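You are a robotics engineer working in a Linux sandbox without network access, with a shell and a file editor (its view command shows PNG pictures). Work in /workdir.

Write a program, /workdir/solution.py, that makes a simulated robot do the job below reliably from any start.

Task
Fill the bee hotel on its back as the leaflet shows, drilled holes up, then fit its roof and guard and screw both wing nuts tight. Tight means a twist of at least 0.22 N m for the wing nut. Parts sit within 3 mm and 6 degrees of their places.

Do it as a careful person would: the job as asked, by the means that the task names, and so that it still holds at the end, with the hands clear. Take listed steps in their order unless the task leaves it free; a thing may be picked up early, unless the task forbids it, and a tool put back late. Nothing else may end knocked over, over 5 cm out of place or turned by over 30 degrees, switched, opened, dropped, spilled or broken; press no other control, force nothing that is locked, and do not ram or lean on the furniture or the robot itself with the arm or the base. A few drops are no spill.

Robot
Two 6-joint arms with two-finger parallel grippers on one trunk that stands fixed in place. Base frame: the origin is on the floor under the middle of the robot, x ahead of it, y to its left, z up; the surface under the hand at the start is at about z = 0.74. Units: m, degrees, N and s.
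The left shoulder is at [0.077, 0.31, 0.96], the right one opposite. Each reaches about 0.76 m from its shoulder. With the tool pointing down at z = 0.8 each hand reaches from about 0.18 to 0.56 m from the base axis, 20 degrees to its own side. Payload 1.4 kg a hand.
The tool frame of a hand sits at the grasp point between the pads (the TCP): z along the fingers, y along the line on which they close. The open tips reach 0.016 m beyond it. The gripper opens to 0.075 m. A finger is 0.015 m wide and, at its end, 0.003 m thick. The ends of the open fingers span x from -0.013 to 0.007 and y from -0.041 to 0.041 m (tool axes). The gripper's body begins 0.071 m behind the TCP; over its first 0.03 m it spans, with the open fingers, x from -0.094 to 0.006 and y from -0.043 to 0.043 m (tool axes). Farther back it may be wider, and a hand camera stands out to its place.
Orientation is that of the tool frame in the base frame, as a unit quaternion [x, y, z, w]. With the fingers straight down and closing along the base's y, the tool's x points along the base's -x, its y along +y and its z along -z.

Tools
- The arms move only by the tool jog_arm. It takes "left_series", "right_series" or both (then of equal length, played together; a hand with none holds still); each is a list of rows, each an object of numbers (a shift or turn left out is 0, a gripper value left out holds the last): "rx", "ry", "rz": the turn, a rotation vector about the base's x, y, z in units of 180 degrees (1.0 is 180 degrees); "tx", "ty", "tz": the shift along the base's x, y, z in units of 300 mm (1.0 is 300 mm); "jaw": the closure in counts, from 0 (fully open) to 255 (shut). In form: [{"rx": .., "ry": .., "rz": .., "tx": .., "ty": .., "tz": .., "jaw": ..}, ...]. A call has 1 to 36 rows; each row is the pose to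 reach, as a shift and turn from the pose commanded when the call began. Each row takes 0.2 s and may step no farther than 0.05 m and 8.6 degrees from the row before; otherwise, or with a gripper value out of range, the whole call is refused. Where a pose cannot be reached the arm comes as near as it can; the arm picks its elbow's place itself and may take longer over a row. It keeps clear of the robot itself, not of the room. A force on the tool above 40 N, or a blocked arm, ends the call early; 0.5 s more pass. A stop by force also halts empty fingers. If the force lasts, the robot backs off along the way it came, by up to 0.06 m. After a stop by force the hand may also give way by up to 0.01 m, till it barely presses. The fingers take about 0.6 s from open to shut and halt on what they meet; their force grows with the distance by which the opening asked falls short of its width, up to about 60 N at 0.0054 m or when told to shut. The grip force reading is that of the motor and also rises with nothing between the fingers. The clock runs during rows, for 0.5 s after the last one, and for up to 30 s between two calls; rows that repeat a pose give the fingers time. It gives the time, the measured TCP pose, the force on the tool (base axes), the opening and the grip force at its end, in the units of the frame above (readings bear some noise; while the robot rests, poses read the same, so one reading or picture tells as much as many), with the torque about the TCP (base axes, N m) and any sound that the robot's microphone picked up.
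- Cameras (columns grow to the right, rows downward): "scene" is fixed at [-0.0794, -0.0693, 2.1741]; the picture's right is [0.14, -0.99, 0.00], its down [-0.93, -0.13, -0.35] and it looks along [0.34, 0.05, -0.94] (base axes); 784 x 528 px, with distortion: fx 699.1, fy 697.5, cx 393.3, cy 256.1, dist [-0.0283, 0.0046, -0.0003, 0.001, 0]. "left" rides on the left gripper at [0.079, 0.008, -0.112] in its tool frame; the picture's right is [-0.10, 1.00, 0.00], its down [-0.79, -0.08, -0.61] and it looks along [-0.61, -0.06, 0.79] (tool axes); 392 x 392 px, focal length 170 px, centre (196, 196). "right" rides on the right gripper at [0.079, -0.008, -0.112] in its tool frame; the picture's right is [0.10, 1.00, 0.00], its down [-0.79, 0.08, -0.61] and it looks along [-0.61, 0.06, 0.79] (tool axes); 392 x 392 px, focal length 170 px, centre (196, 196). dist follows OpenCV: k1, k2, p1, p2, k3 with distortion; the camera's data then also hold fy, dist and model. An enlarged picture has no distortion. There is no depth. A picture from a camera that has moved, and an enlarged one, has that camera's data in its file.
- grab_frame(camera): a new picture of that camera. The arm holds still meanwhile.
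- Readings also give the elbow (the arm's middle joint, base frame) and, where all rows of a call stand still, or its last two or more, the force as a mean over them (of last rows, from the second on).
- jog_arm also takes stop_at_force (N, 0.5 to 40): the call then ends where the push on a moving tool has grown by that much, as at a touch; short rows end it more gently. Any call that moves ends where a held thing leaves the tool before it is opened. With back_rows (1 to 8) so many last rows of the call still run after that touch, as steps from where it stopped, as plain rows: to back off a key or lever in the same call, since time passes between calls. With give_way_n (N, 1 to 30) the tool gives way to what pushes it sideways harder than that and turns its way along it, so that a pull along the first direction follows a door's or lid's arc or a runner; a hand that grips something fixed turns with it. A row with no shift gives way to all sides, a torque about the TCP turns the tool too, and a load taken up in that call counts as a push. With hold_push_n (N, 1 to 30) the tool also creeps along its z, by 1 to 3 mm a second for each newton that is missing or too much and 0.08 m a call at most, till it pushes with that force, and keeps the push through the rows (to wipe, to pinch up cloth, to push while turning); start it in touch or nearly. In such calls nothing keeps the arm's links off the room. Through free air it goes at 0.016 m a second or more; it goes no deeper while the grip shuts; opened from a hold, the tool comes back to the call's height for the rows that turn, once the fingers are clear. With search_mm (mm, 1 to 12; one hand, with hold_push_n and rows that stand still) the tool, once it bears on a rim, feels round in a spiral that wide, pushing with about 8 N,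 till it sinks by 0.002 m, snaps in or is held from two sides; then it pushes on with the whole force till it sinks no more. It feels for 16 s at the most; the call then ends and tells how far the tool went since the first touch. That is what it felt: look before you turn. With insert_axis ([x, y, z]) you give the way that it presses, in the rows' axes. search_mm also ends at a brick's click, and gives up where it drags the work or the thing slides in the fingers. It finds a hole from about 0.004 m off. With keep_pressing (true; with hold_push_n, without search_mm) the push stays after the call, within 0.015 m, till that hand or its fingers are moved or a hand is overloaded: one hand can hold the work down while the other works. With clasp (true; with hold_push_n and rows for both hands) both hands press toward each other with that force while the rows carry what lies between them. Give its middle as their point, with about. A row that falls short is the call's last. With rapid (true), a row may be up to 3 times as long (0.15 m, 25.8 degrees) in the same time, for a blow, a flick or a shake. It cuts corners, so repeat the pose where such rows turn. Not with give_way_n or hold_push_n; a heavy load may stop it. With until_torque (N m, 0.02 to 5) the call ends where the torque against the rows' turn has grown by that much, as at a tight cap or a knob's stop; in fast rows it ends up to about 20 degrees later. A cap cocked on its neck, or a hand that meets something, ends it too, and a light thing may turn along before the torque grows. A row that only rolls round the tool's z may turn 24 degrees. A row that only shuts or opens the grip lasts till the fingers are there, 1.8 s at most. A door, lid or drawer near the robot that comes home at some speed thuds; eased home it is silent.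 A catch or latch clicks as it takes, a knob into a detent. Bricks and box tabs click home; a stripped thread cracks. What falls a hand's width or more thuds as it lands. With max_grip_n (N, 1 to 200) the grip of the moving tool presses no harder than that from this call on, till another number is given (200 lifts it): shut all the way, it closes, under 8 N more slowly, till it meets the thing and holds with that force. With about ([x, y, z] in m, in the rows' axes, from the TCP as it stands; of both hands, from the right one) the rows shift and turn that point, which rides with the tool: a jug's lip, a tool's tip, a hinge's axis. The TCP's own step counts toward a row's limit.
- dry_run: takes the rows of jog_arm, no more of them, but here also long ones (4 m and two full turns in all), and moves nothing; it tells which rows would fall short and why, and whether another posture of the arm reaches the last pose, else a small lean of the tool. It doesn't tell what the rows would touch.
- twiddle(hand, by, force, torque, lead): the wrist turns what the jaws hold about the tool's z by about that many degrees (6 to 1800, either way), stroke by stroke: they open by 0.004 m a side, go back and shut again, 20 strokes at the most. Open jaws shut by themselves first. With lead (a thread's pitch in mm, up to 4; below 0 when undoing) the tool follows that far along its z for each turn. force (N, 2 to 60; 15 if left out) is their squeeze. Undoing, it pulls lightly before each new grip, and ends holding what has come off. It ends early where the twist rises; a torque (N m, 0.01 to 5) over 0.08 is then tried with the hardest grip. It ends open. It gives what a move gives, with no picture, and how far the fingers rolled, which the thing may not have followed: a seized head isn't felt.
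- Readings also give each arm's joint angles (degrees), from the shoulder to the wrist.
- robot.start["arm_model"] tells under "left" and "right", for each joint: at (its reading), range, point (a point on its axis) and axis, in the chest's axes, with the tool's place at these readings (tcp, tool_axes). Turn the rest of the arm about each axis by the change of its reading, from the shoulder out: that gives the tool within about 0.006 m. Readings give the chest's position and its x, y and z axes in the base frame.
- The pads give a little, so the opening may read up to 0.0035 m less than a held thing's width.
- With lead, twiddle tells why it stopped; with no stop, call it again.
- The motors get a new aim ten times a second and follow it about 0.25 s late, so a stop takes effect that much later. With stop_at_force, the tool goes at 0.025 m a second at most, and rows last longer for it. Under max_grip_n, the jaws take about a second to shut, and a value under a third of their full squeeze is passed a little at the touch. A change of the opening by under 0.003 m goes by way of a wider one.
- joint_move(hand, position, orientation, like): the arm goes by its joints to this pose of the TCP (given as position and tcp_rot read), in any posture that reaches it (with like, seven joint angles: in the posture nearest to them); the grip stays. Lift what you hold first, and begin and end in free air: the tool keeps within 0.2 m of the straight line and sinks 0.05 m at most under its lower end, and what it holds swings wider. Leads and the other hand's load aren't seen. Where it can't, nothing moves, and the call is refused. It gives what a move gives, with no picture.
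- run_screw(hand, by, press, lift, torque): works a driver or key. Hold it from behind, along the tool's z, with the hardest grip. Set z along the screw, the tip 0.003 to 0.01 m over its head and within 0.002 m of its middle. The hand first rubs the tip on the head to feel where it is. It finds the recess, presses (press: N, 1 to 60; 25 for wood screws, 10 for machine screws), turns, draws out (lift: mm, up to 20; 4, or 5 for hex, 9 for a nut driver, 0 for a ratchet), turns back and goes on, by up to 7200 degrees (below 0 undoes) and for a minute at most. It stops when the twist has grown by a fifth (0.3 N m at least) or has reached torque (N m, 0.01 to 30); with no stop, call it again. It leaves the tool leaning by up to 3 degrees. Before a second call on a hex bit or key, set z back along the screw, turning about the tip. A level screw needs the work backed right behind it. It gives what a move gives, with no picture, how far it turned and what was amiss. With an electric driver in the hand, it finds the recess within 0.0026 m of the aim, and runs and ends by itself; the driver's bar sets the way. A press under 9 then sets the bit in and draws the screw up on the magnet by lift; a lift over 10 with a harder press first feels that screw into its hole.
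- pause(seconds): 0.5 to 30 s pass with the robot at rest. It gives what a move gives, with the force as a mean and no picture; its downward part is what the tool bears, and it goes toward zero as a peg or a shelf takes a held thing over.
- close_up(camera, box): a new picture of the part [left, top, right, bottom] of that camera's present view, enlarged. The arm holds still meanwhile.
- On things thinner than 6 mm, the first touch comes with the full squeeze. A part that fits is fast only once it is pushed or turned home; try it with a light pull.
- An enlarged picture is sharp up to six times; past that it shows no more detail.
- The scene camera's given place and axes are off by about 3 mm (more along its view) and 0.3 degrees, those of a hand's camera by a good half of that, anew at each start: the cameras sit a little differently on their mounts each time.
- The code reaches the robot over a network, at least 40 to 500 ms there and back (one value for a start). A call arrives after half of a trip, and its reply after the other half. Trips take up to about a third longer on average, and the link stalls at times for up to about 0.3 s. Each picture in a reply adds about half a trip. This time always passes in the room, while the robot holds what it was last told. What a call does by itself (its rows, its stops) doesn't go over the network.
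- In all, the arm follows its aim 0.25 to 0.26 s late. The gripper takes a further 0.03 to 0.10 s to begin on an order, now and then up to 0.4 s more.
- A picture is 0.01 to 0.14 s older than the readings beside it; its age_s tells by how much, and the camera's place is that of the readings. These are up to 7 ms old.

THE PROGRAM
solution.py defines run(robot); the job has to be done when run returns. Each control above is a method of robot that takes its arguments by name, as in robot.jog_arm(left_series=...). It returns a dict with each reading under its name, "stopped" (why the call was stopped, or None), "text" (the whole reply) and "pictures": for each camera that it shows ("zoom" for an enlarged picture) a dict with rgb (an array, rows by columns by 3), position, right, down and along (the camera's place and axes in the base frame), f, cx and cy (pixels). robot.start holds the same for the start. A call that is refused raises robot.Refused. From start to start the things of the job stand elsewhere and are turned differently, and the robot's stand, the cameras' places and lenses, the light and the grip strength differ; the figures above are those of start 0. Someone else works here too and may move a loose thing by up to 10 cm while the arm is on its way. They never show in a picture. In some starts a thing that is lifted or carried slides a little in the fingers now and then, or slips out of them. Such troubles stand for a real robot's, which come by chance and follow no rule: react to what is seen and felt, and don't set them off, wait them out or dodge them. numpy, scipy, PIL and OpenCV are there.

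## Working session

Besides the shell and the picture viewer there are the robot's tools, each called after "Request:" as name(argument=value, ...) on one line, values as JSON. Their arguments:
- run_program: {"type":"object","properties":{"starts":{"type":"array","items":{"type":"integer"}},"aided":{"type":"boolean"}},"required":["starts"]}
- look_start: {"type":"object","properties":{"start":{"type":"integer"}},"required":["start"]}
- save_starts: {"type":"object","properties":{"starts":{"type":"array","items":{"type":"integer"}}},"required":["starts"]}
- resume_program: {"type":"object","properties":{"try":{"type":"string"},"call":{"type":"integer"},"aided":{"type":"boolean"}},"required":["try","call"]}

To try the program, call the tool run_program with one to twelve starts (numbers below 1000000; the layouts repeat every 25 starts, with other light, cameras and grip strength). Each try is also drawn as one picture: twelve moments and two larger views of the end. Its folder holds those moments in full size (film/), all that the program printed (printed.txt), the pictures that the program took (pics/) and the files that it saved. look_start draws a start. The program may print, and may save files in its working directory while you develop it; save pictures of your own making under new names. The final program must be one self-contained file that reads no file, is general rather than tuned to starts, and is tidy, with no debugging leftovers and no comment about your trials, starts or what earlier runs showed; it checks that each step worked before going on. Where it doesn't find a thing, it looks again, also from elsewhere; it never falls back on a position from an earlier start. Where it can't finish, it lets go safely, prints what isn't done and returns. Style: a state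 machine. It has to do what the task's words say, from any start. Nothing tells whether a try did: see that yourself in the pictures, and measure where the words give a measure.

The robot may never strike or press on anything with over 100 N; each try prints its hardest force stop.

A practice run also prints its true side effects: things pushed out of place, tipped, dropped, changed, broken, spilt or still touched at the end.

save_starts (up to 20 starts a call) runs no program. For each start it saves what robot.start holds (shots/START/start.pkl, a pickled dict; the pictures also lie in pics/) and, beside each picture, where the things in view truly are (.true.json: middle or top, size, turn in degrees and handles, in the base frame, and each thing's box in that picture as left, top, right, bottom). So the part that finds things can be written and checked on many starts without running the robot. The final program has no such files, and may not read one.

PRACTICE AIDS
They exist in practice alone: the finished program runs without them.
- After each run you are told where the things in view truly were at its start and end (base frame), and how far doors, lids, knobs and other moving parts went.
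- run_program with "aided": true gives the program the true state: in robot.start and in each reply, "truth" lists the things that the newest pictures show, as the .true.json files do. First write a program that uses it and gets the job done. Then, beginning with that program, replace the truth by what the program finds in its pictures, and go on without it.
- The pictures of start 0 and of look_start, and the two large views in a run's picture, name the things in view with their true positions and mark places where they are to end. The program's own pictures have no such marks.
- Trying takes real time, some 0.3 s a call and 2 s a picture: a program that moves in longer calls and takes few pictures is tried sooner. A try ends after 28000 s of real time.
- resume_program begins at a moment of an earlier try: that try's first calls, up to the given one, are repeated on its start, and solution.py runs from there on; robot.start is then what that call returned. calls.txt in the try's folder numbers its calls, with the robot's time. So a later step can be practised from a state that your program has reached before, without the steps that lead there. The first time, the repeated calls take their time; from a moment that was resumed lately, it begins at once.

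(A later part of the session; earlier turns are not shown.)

```bash
cd /workdir; cat solution.py; wc -l src/*.py
```

```text
import sys; sys.path[:0]=['/workdir/exp']
from devrun import *
def run(robot): main(robot, stop=lambda j:clock()>3000)
   254 src/arm.py
    56 src/calib.py
    88 src/cam.py
   235 src/find.py
   115 src/fit.py
   140 src/geom.py
   204 src/handle.py
   235 src/job.py
    62 src/kin.py
   121 src/kinds.py
    89 src/plan.py
   284 src/planner.py
   349 src/scout.py
   131 src/shape.py
   201 src/things.py
   175 src/world.py
  2739 total
## Context 8 (from 20:05): memory cut, specks fallback, exp/build.py -> final.py (copy to solution.py for validation), exp/sv.py = recorded surveys (dataset(name)), t34 = detection test
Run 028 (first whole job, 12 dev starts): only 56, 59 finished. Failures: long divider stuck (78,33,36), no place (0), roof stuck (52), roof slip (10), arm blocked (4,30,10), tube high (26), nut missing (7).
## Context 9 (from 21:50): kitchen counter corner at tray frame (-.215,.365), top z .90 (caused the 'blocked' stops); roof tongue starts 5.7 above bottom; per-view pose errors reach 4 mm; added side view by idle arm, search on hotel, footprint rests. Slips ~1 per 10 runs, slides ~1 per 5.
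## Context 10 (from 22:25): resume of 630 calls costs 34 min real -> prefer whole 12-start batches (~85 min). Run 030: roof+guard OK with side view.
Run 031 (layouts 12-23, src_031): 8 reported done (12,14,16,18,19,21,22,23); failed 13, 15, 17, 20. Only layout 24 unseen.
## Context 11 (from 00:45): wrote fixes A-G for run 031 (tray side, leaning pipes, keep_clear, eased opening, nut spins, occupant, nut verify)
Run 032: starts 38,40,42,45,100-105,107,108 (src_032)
```

```bash
cd /workdir; cat src/job.py
```

```text
from handle import *
import enum

MOST_SETBACKS, MOST_SURVEYS, MOST_MOVES = 12, 4, 16


class State(enum.Enum):
    START = enum.auto()
    CALIBRATE = enum.auto()
    SURVEY = enum.auto()
    CHOOSE = enum.auto()
    INSPECT = enum.auto()
    PICK = enum.auto()
    CARRY = enum.auto()
    VERIFY = enum.auto()
    SCREW = enum.auto()
    SEARCH = enum.auto()
    RECOVER = enum.auto()
    FINISH = enum.auto()
    END = enum.auto()


class Job:
    """The state machine. Each state is a method of its name that does one step and gives the next state."""

    def __init__(self, robot):
        self.robot, self.world = robot, World()
        self.crew = Crew(robot, self.world)
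        self.scout = Scout(self.crew)
        self.handler = Handler(self.crew, self.scout)
        self.planner = Planner(self.world, self.crew.arms)
        self.places, self.tries = list(PLACES), collections.Counter()
        self.state, self.resume = State.START, None
        self.thing = self.transfer = self.release = self.sites = self.lost = None

    def run(self):
        while self.state is not State.END:
            try:
                self.state = getattr(self, self.state.name.lower())()
            except (Setback, self.robot.Refused) as trouble:
                self.state = self.setback(trouble)

    def spent(self, what, most):
        """Count one more try of this sort for the part that is due; True once there were too many."""
        self.tries[what] += 1
        return self.tries[what] > most

    def setback(self, trouble):
        print(f"{self.state.name.lower()}: {trouble}")
        if self.state is State.FINISH:
            return State.END
        if self.state is not State.RECOVER:
            self.resume = self.state
        arm = self.crew.active
        if isinstance(trouble, Slip):
            body, arm.load, place = arm.held()[0], None, self.places[0]
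            if self.thing.kind is place.kind and norm(self.world.offset(body, place)[:2]) < 0.01:
                self.world.fit(self.thing, place.T)
            else:
                self.lose(body)
        elif self.state is State.PICK:
            self.planner.shun(self.transfer.T)
        elif self.state is State.CARRY and self.release is not None:
            self.planner.shun(self.release.T @ inv(arm.load.T) if arm.load else arm.T)
        return State.FINISH if self.spent("setbacks", MOST_SETBACKS) else State.RECOVER

    def lose(self, body):
        """The thing in work is not where it was taken to be; `body` is where it was last."""
        self.lost = Body(body.shape, shifted(body.T, (TABLE + 0.02 - body.middle[2]) * Z))
        if self.thing.kind is CASE:
            self.world.put(self.thing, levelled(body.T, TABLE))
        else:
            self.world.forget(self.thing)
        return State.SEARCH

    def wanted(self):
        return collections.Counter(place.kind for place in self.places)

    def fitted(self):
        """The state that follows when the part that is due is in its place."""
        return State.SCREW if self.thing.kind is NUT else State.VERIFY

    def advance(self):
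        self.thing = None
        self.places.pop(0)
        self.tries.clear()
        return State.CHOOSE if self.places else State.FINISH

    def start(self):
        for arm in self.crew.arms:
            try:
                arm.jump(arm.station(*PARK))
            except self.robot.Refused:
                self.crew.go(arm, arm.station(*PARK))
        return State.CALIBRATE

    def calibrate(self):
        self.scout.calibrate()
        return State.SURVEY

    def survey(self):
        if self.spent("surveys", MOST_SURVEYS):
            return State.FINISH
        self.planner.covered = None
        self.scout.survey(self.wanted())
        return State.CHOOSE

    def search(self):
        if self.thing.kind is CASE:
            self.scout.search_hotel(self.crew.nearest(self.lost.middle))
        else:
            self.scout.search(self.lost, self.wanted())
        self.lost = None
        return State.SURVEY if self.world.missing(self.wanted())[self.thing.kind] else State.CHOOSE

    def plan(self, things):
        """The next transfer toward the part that is due: of the case, of that part, or of something in the way."""
        case, self.sites = self.world.one(CASE), self.planner.better_sites()
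        transfer = self.sites and self.planner.best([case], sites=self.sites)
        self.world.reserve(transfer.release.T if transfer else case.T)
        if transfer is None:
            self.sites = None
            transfer = self.planner.best(things or self.world.loose(self.places[0].kind), self.places[0])
        for _ in range(3):
            if transfer is not None and transfer.blockers:
                transfer = self.planner.best(transfer.blockers[:1])
        return transfer if transfer is not None and not transfer.blockers else None

    def choose(self):
        if self.spent("moves", MOST_MOVES):
            return State.FINISH
        world, place = self.world, self.places[0]
        self.thing = world.occupant(place)
        if self.thing is not None:
            world.fit(self.thing, place.T)
            return self.fitted()
        large = [kind for kind in (ROOF, GUARD) if world.missing(self.wanted())[kind]]
        self.transfer = None if large else self.plan(None)
        if self.transfer is None:
            case = world.one(CASE)
            beside = [(*thing.middle, 0.05) for thing in world.loose(place.kind)
                      if 0.08 < norm(case.local(thing.middle)[:2]) < 0.16]
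            if beside and self.tries["surveys"] and not self.spent("refuges", 1):
                self.planner.covered = np.array(beside)
                return State.CHOOSE
            return State.SURVEY
        self.thing = self.transfer.thing
        return State.INSPECT

    def inspect(self):
        if self.thing.kind is CASE:
            self.scout.search_hotel(self.transfer.arm)
        elif not self.scout.inspect(self.transfer.arm, self.thing):
            return self.lose(self.thing)
        self.transfer = self.plan([self.thing] if self.thing.kind is self.places[0].kind else None)
        return State.PICK if self.transfer is not None and self.transfer.thing is self.thing else State.CHOOSE

    def pick(self):
        if not self.handler.approach(self.transfer):
            self.planner.shun(self.transfer.T)
            return State.CHOOSE
        self.handler.grasp(self.transfer)
        return State.CARRY

    def carry(self):
        arm, self.release = self.crew.active, None
        if self.spent("carries", 2 * MOST_MOVES):
            return State.FINISH
        due = self.thing.kind is self.places[0].kind and self.sites is None
        options = self.planner.options(arm, self.thing, self.places[0] if due else None, self.sites)
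        release = self.planner.release(arm, self.thing, inv(arm.load.T), arm.load.width, options)
        if release.T is None:
            raise Setback(f"there is no place for the {self.thing.kind.name}")
        self.release = release
        if release.place is not None:
            return self.fitted() if self.handler.insert(arm, release) else State.CARRY
        if not self.handler.set_down(arm, release):
            return State.CARRY
        return State.SURVEY if self.thing.kind is CASE and self.planner.covered is not None else State.CHOOSE

    def verify(self):
        """See that the part is right down in its place. A nut has been felt to be tight, which counts for more."""
        part = self.thing
        seen = self.scout.check_seat(self.crew.active, part, SEATED)
        if seen is None:
            return self.advance() if part.kind is NUT else self.lose(part)
        if seen.middle[2] - part.middle[2] <= SEATED:
            return self.advance()
        print(f"The {part.kind.name} does not seem right down.")
        if part.kind is NUT:
            return self.advance() if self.spent("tightenings", 1) else State.SCREW
        part.T, part.seat = seen.T, None
        return State.CHOOSE

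    def screw(self):
        return State.VERIFY if self.handler.screw(self.thing) else self.lose(self.thing)

    def recover(self):
        """Free the hand and draw it up, then take up the work again."""
        arm = self.crew.active
        if arm is not None:
            if arm.load is None:
                arm.open(min(arm.gap + RELEASE_GAP, FULL_GAP))
            else:
                arm.shut(arm.load.thing.kind.squeeze)
            up = rise(arm, arm.q, arm.outline(), UNSEEN_TOP + 0.02)
            arm.play(arm.timed([arm.command(q) for q in up], 0.25))
            if arm.load is not None:
                return State.CARRY
        if self.lost is not None:
            return State.SEARCH
        if self.thing is not None and self.thing.seat is not None:
            return self.fitted()
        return self.resume if self.resume in (State.START, State.CALIBRATE, State.SURVEY) else State.CHOOSE

    def finish(self):
        """Report what is left to do, put down what is still in the hand, and clear the table of the arms."""
        left = ", ".join(f"{count} x {kind.name}" for kind, count in self.wanted().items())
        print(f"Not done: {left}." if left else "The bee hotel is filled, and its roof, guard and nuts are on.")
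        arm = self.crew.active
        if arm is not None and arm.load is not None:
            thing = arm.load.thing
            options = self.planner.options(arm, thing, None, self.sites)
            release = self.planner.release(arm, thing, inv(arm.load.T), arm.load.width, options)
            if release.T is None or not self.handler.set_down(arm, release):
                arm.glide(arm.T, shifted(arm.T, (TABLE - arm.held()[0].corners[:, 2].min()) * Z), 0.03)
                self.handler.let_go(arm, min(arm.gap + RELEASE_GAP, FULL_GAP), HOVER)
        elif arm is not None:
            arm.open(min(arm.gap + RELEASE_GAP, FULL_GAP))
        self.crew.park()
        return State.END


def run(robot):
    Job(robot).run()
```

```bash
cd /workdir; cat src/handle.py src/world.py
```

```text
from scout import *

SHAKE_ROOM, STEP, PAST, PRESS = 0.012, 0.022, 0.004, 0.007
SEARCH_BEARING, SEARCHES = 1.3, ((0.005, 1, 11), (0.007, 8, 1), (0.0075, 1, 11), (0.01, 1, -11))
LIGHT_GRIP = 5
NUT_GRIP, NUT_GAP, NUT_HOVER = 0.019, 0.046, 0.038
PITCH, THREAD, ON_STUD = 0.001, 0.006, 0.012
SEAT_TWIST, FINAL_TWIST, TIGHT = 0.15, 0.7, 0.42


class Handler:
    """The moves by which things are picked up, fitted, set down and screwed."""

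    def __init__(self, crew, scout):
        self.crew, self.world, self.scout = crew, crew.world, scout

    def hover(self, arm, T, thing, gap):
        """A pose above the grip at T from which the open fingers can slide onto the thing."""
        spheres = arm.spheres(gap)
        lift = thing.corners[:, 2].max() + SHAKE_ROOM - lowest(T, spheres[spheres[:, 2] > 0])
        ways = [(share, (1 - share) * way_out(T) - share * T[:3, 2]) for share in (0, 0.4, 0.8)]
        options = [(share + 60 * abs(more), shifted(T, way / way[2] * (lift + more)))
                   for share, way in ways for more in (0, 0.01, 0.02, -0.008)]
        poses = np.array([hand for _, hand in options])
        costs = self.world.crowding(poses, spheres, self.world.without(), thing)[0] + [cost for cost, _ in options]
        costs += np.where(joint_margin(arm.joints(poses)) > 1.5, 0.3 * stretch(arm.joints(poses)), np.inf)
        if not np.isfinite(costs).any():
            raise Setback(f"the {thing.kind.name} can't be approached")
        return poses[np.argmin(costs)]

    def approach(self, transfer):
        """Bring the open fingers around the thing; False if it is no longer there."""
        arm, thing = transfer.arm, transfer.thing
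        for _ in range(3):
            planned = transfer.T
            above = self.hover(arm, planned, thing, transfer.gap)
            if norm(difference(above, arm.T)) > 0.05 or arm is not self.crew.active or abs(arm.gap - transfer.gap) > 0.002:
                self.crew.go(arm, arm.joints(above), gap=transfer.gap)
            arm.settle(above, 0.003)
            if not self.scout.glance(arm, thing):
                return False
            if norm((transfer.T - planned)[:3, 3]) < 0.004:
                break
        arm.glide(transfer.T @ inv(planned) @ above, transfer.T, 0.045)
        return True

    def grasp(self, transfer):
        """Shut the fingers and lift the thing clear of its pegs. A skewed pinch is light until the thing is free to turn."""
        arm, thing, grip = transfer.arm, transfer.thing, transfer.grip
        skewed = not np.allclose(transfer.hand, grip.T)
        arm.shut(LIGHT_GRIP + 6 * thing.kind.weight if skewed else thing.kind.squeeze)
        if not -0.0045 < arm.gap - grip.width < (0.016 if skewed else 0.003):
            raise Setback(f"the fingers missed the {thing.kind.name}")
        miss = difference(inv(arm.T) @ thing.T @ transfer.frame, inv(transfer.hand))
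        spin = turn(Y, math.degrees(miss[4]))
        point = apply(inv(arm.T) @ thing.T @ transfer.frame, transfer.hand[:3, 3]) * (1, 0, 1)
        self.world.take(thing)
        arm.take(Load(thing, pose(spin, point) @ inv(grip.T), grip.width))
        arm.glide(arm.T, shifted(arm.T, 0.028 * Z), 0.03 if skewed else 0.05, rest=False)
        if skewed:
            arm.shut(thing.kind.squeeze)

    def let_go(self, arm, gap, lift, seat=None):
        """Hand the weight over, open without springing aside, and draw the fingers off."""
        thing, arm.load.weight = arm.load.thing, 0.0
        arm.push(0)
        if seat is None:
            self.world.put(thing, arm.held()[0].T)
        else:
            self.world.fit(thing, seat)
        self.withdraw(arm, gap, lift)

    @staticmethod
    def withdraw(arm, gap, lift=NUT_HOVER):
        arm.open(gap)
        arm.glide(arm.T, shifted(arm.T, lift * way_out(arm.T)), 0.05, rest=False)

    def lower(self, arm, place, line, top, goal):
        """Lower the load along a line of tool poses, feeling for the way in where it catches; False if it stays stuck."""
        def height():
            return goal + (arm.T - line(goal))[2, 3]

        level, searches, stuck = top, 0, top
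        bottom = goal - PAST * (len(place.releases) == 1)
        while level > goal + 0.0005:
            mark = max([bottom, level - STEP] + [catch - PRESS for catch in place.catches if catch - PRESS < level - 0.001])
            arm.glide(line(min(level, height())), line(mark), 0.025, rest=False)
            caught = [catch for catch in place.catches if mark < catch and abs(height() - catch) < 0.003]
            searches *= height() > stuck - 0.0045
            if not caught and height() < max(mark + PRESS, goal + 0.003):
                level = mark
            elif searches and height() < min(goal + 0.012, place.catches[-1] - 0.005):
                break
            elif searches < len(SEARCHES):
                level = stuck = height()
                arm.wiggle(line(level), SEARCH_BEARING, *SEARCHES[searches])
                searches += 1
            else:
                arm.push(0)
                arm.glide(arm.T, line(top), 0.03, rest=False)
                return False
        return True

    def insert(self, arm, release):
        """Steer the load over its place by sight and lower it; False if it or the case has moved and a new plan is due."""
        place, load, case = release.place, arm.load, self.world.one(CASE)
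        top = place.entry + LOOK_HEIGHT
        goal = apply(inv(case.T) @ release.T, load.thing.shape.middle)[2] - apply(place.T, load.thing.shape.middle)[2]
        seat = shifted(inv(case.T) @ release.T, -goal * Z)

        def line(height):
            return case.T @ shifted(seat, height * Z) @ inv(load.T)

        planned = line(top)
        high = max(height for height in top + vec(0, 0.01, 0.02) if height == top or joint_margin(arm.joints(line(height))) > 2)
        self.crew.go(arm, arm.joints(line(high)), STILL)
        foot = load.thing.shape.corners[load.thing.shape.corners[:, 2] < 0.005]
        for attempt in range(3):
            if not self.scout.see_hotel(arm):
                self.scout.search_hotel(arm)
                return False
            if not attempt or self.scout.see_load(arm):
                self.scout.see_load(arm, self.scout.side_views(arm))
            change = difference(line(top), planned)
            if norm(change[:3]) > 0.015 or norm(change[3:]) > 0.07:
                return False
            error = np.linalg.norm((apply(arm.T @ load.T, foot) - apply(case.T @ seat, foot))[:, :2], axis=1).max()
            if attempt and error < 0.8 * place.play or attempt == 2:
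                break
            arm.settle(line(top), 0.01, 1)
        if not self.lower(arm, place, line, top, goal):
            load.misfits += 1
            raise Setback(f"the {place.kind.name} did not go in")
        self.let_go(arm, release.gap, min(0.045, top - goal + 0.02), seat)
        return True

    def set_down(self, arm, release):
        """Set the load down on the table; False if it has moved in the fingers and a new plan is due."""
        load, planned = arm.load, release.T @ inv(arm.load.T)
        self.crew.go(arm, arm.joints(shifted(planned, (HOVER - 0.005) * Z)))
        arm.settle(shifted(planned, (HOVER - 0.01) * Z), 0.004)
        self.scout.see_load(arm)
        goal = release.T @ inv(load.T)
        if norm(difference(goal, planned)[3:]) > 0.12 or joint_margin(arm.joints(goal)) < 1:
            return False
        arm.glide(shifted(goal, (HOVER - 0.01) * Z), shifted(goal, -PAST * Z), 0.025)
        self.let_go(arm, release.gap, HOVER - 0.005)
        self.world.move(load.thing, shifted(release.T, (load.thing.T - release.T)[:3, 3] * (1, 1, 0)))
        return True

    def tighten(self, arm):
        """Press the hotel down and twist with the wrist; True once the nut holds against it, False if it turns on."""
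        clockwise = MIRROR[arm.side]
        arm.shut(60)
        arm.push(8)
        for count in range(25):
            arm.push(15, FINAL_TWIST)
            twist = clockwise * (arm.aim - arm.sag - arm.q)[5] * STIFFNESS[5]
            if twist > TIGHT or clockwise * arm.q[5] > 100 or count > 5 and twist < SEAT_TWIST:
                break
        arm.push(8)
        arm.push(0)
        return twist > TIGHT

    def screw(self, nut):
        """Run a nut down its stud by half turns, then tighten it; False if it isn't on the stud."""
        arm = min(self.crew.arms, key=lambda arm: norm((nut.middle - ARM_BASE[arm.side])[:2]))

        def hand(roll, height):
            return pose(tool_axes(heading(nut.middle - ARM_BASE[arm.side]), 0, -roll), nut.T[:3, 3] + (NUT_GRIP + height) * Z)

        def rolled(start, end, height, step):
            return arm.led([hand(roll, height) for roll in np.linspace(start, end, math.ceil(abs(end - start) / step) + 1)])

        self.crew.go(arm, arm.joints(hand(0, NUT_HOVER)), STILL // 2, NUT_GAP)
        seen = self.scout.check_seat(arm, nut, ON_STUD)
        if seen is None:
            return False
        height = float(np.clip((seen.T - nut.T)[2, 3], 0, ON_STUD))
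        roll = wrap(heading(nut.middle - ARM_BASE[arm.side]) - heading(seen.T[:, 0]) + 12, 180) - 12
        if norm(difference(hand(0, NUT_HOVER), arm.T)) > 0.05:
            self.crew.go(arm, arm.joints(hand(roll, NUT_HOVER)))
        arm.settle(hand(roll, NUT_HOVER), 0.002)
        if not self.scout.see_hotel(arm):
            raise Setback("the case has been moved")
        arm.glide(hand(roll, NUT_HOVER), hand(roll, height), 0.04)
        height = min(height, THREAD)
        for _ in range(22):
            arm.shut(NUT.squeeze)
            if abs(arm.gap - 0.0135) > 0.003:
                self.withdraw(arm, NUT_GAP)
                return False
            end = 90
            if not arm.play(rolled(roll, end, height - 0.003, 7.5), until_torque=SEAT_TWIST):
                if self.tighten(arm):
                    self.withdraw(arm, 0.03)
                    return True
                end = wrap(heading(nut.middle - ARM_BASE[arm.side]) - heading(-arm.T[:, 0]))
            height, roll = max(height - PITCH * (end - roll) / 360, 0), end - 180 if end > 75 else end
            arm.open(NUT_GAP)
            if roll != end:
                arm.play(rolled(end, roll, height + 0.001, 20), rapid=True)
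                arm.play([arm.aim] * 2)
        raise Setback("the wing nut does not get tight")
from find import *
from arm import *
import collections

TOUCHING, ROOMY, FAR_OFF = 0.002, 0.012, 0.03
BLOCKER_COST = 15.0
UNSEEN_TOP = TABLE + 0.078
PROBE, SEATED = 0.008, 0.003


def gaps(poses, spheres, bodies, most=FAR_OFF):
    """For each pose of the spheres, their least distance to each body, up to `most`."""
    centres = carried(poses, spheres[:, :3]).reshape(-1, 3)
    radii = np.tile(spheres[:, 3], len(poses))
    low, high, reach = centres.min(0), centres.max(0), most + spheres[:, 3].max()
    found = np.full((len(poses), len(bodies)), most)
    for k, body in enumerate(bodies):
        if norm(body.middle - body.middle.clip(low, high)) < body.shape.radius + reach:
            local = body.local(centres)
            near = np.flatnonzero((np.abs(local - body.shape.middle) - body.shape.half).max(1) < radii + most)
            for part in np.array_split(near, len(near) // 8000 + 1) if len(near) else ():
                np.minimum.at(found[:, k], part // len(spheres), body.shape.distance(local[part]) - radii[part])
    return found


def lowest(poses, spheres):
    return (carried(poses, spheres[:, :3])[..., 2] - spheres[:, 3]).min(-1)


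class World:
    """All that is known of the table: the things on it and the room between them."""

    def __init__(self):
        self.things = [Thing(TRUNK, np.eye(4))]
        self.in_hand, self.reserved = [], []

    def one(self, kind):
        return next((thing for thing in self.things if thing.kind is kind), None)

    def loose(self, kind):
        return [thing for thing in self.things if thing.kind is kind and thing.seat is None]

    def hotel(self):
        """The case and the parts fitted to it."""
        return [thing for thing in self.things if thing.kind is CASE or thing.seat is not None]

    def landmark(self):
        """The piece by which the hotel is seen best."""
        return next((part for part in self.hotel() if part.kind is GUARD), self.one(CASE))

    def missing(self, wanted):
        return wanted - collections.Counter(thing.kind for thing in self.things if thing.seat is None)

    def offset(self, body, place):
        """How far the body's middle is from where it would be in this place, along the place's axes."""
        return apply(inv(self.one(CASE).T @ place.T), body.middle) - body.shape.middle

    def occupant(self, place):
        """The loose thing that has got into this place already; a nut need only be on its stud."""
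        for thing in self.loose(place.kind):
            x, y, z = self.offset(thing, place)
            upright = (abs(thing.T[2, 2]) if thing.kind in PIPES else thing.T[2, 2]) > 0.9
            if upright and math.hypot(x, y) < 0.004 and abs(z) < (place.entry if thing.kind is NUT else SEATED):
                return thing
        return None

    def without(self, *things):
        """What stands on the table, but for these things."""
        return [thing for thing in self.things if thing not in things and thing not in self.in_hand]

    def known(self, *but):
        return self.without(self.one(TRUNK), *but)

    def solids(self, *but):
        """The things that can hide others."""
        return [thing for thing in self.known(*but) if thing.kind not in GROUND]

    def take(self, thing):
        self.in_hand = self.hotel() if thing.kind is CASE else [thing]

    def put(self, thing, T):
        self.in_hand = []
        self.move(thing, T)

    def fit(self, thing, seat):
        thing.seat = seat
        self.put(thing, self.one(CASE).T @ seat)

    def forget(self, thing):
        self.in_hand, thing.seat = [], None
        self.things = self.without(thing)

    def reserve(self, site):
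        """Keep the room free that the case and its roof take at this pose."""
        self.reserved = [Body(CASE.shape, site), Body(ROOF.shape, site @ ROOF_PLACE.T)]

    def move(self, thing, T):
        """Note a thing's new pose; the parts of the hotel go together."""
        case = self.one(CASE)
        if thing.seat is not None:
            thing, T = case, T @ inv(thing.seat)
        thing.T = T
        for part in self.things:
            if part.seat is not None:
                part.T = case.T @ part.seat

    def crowding(self, poses, spheres, others, target=None, roomy=ROOMY):
        """What it costs to be at each pose among the others, and which loose ones would first have to go.

        The thing to be gripped may be approached very closely, and the table and the tray may be grazed."""
        room = np.column_stack([gaps(poses, spheres, others, roomy), lowest(poses, spheres) - TABLE])
        room += TOUCHING * np.array([2 * (other.kind in GROUND) + (other is target) for other in others] + [2])
        stays = np.array([other.kind in (*FIXED, CASE) or other.seat is not None or other is target for other in others] + [True])
        blocked = room < TOUCHING
        cost = excess(-room.clip(TOUCHING), -roomy, 0.45 * roomy).sum(1) + BLOCKER_COST * blocked.sum(1)
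        cost[(blocked & stays).any(1)] = np.inf
        return cost, [[others[k] for k in np.flatnonzero(row)] for row in blocked[:, :-1]]

    def spots(self, arm, thing, radius, count):
        """Level, free places in easy reach of the arm where a thing of this radius can be set down, with their costs."""
        x, y = np.meshgrid(np.arange(0.2, 0.64, 0.012), np.arange(-0.72, 0.72, 0.012))
        points = np.stack([x.ravel(), y.ravel(), np.full(x.size, TABLE)], 1)
        away = np.linalg.norm((points - ARM_BASE[arm.side])[:, :2], axis=1)
        x, y, _ = self.one(BENCH).local(points).T
        keep = (np.abs(away - 0.41) < 0.17) & (np.minimum(x - TABLE_FRONT, np.minimum(TABLE_LEFT - y, y - TABLE_RIGHT)) > radius + 0.03)
        points, cost = points[keep], excess(np.abs(away[keep] - 0.37), 0.03, 0.05)
        ground = [other for other in self.things if other.kind in GROUND]
        for slab in ground:
            points[(np.abs(slab.local(points)[:, :2]) < np.subtract(TRAY_HALF, radius + PROBE)).all(1), 2] = TRAY
        steps = np.linspace(-radius, radius, round(radius / PROBE) + 2)
        disc = np.array([(a, b, PROBE + 0.001, PROBE) for a in steps for b in steps if math.hypot(a, b) < radius + PROBE])
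        poses = shifted(np.eye(4), points)
        cost[gaps(poses, disc, ground, 0.001).min(1) < 0] = np.inf
        others = [other for other in self.solids(thing) if other.seat is None] + self.reserved
        room = gaps(poses, vec(0, 0, 0.01, radius)[None], others, 0.07).min(1)
        cost += np.where(room > 0.015, excess(-room, -0.07, 0.025), np.inf)
        found = []
        while len(found) < count and np.isfinite(cost).any():
            best = np.argmin(cost)
            found.append((points[best], cost[best]))
            cost[np.linalg.norm(points - points[best], axis=1) < 0.045] = np.inf
        return found

    def route(self, arm, goal, gap=None, more=()):
        """Corners of a way for the arm to these joint angles: up, across above everything, and down. None if there is none."""
        if joint_margin(goal) < -1:
            return None
        spheres, others = arm.outline(max(arm.gap, gap or 0)), [*self.without(), *more]
        level = TABLE + 0.03 if self.one(CASE) in self.in_hand else UNSEEN_TOP
        middle = arm.station(0.3, -MIRROR[arm.side] * heading(arm.tool((arm.q + goal) / 2)[:3, 3] - ARM_BASE[arm.side]), 20, 1.12)
        for height in level + np.arange(0.008, 0.16, 0.015):
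            up, down = rise(arm, arm.q, spheres, height), rise(arm, goal, spheres, height)[::-1]
            for detour in ([], [middle]):
                poses = np.array([arm.tool(q) for q in joint_steps([up[-1], *detour, down[0]])])
                room = gaps(poses, spheres, others)
                needed = [min(0.018, room[0, k] - 0.002, room[-1, k] - 0.002) if other.kind in (*FIXED, WRIST) else 0.018
                          for k, other in enumerate(others)]
                if lowest(poses, spheres).min() > level and (room > needed).all():
                    return up[1:] + detour + down
        return None


def rise(arm, q, spheres, height):
    """Joint angles from q straight up till the spheres are above the height; the hand leans out where it has to."""
    corners, T = [q], arm.tool(q)
    across = cross(unit((T[:3, 3] - ARM_BASE[arm.side]) * (1, 1, 0)), Z)
    while lowest(T, spheres) < height - 0.001:
        T = shifted(T, min(0.025, height - lowest(T, spheres)) * Z)
        poses = np.array([turned(T, turn(across, lean), T[:3, 3]) for lean in range(0, 25, 3)])
        reached = np.flatnonzero(joint_margin(arm.joints(poses)) > 1.5)
        if not len(reached):
            break
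        T = poses[reached[0]]
        corners.append(arm.joints(T))
    return corners
```

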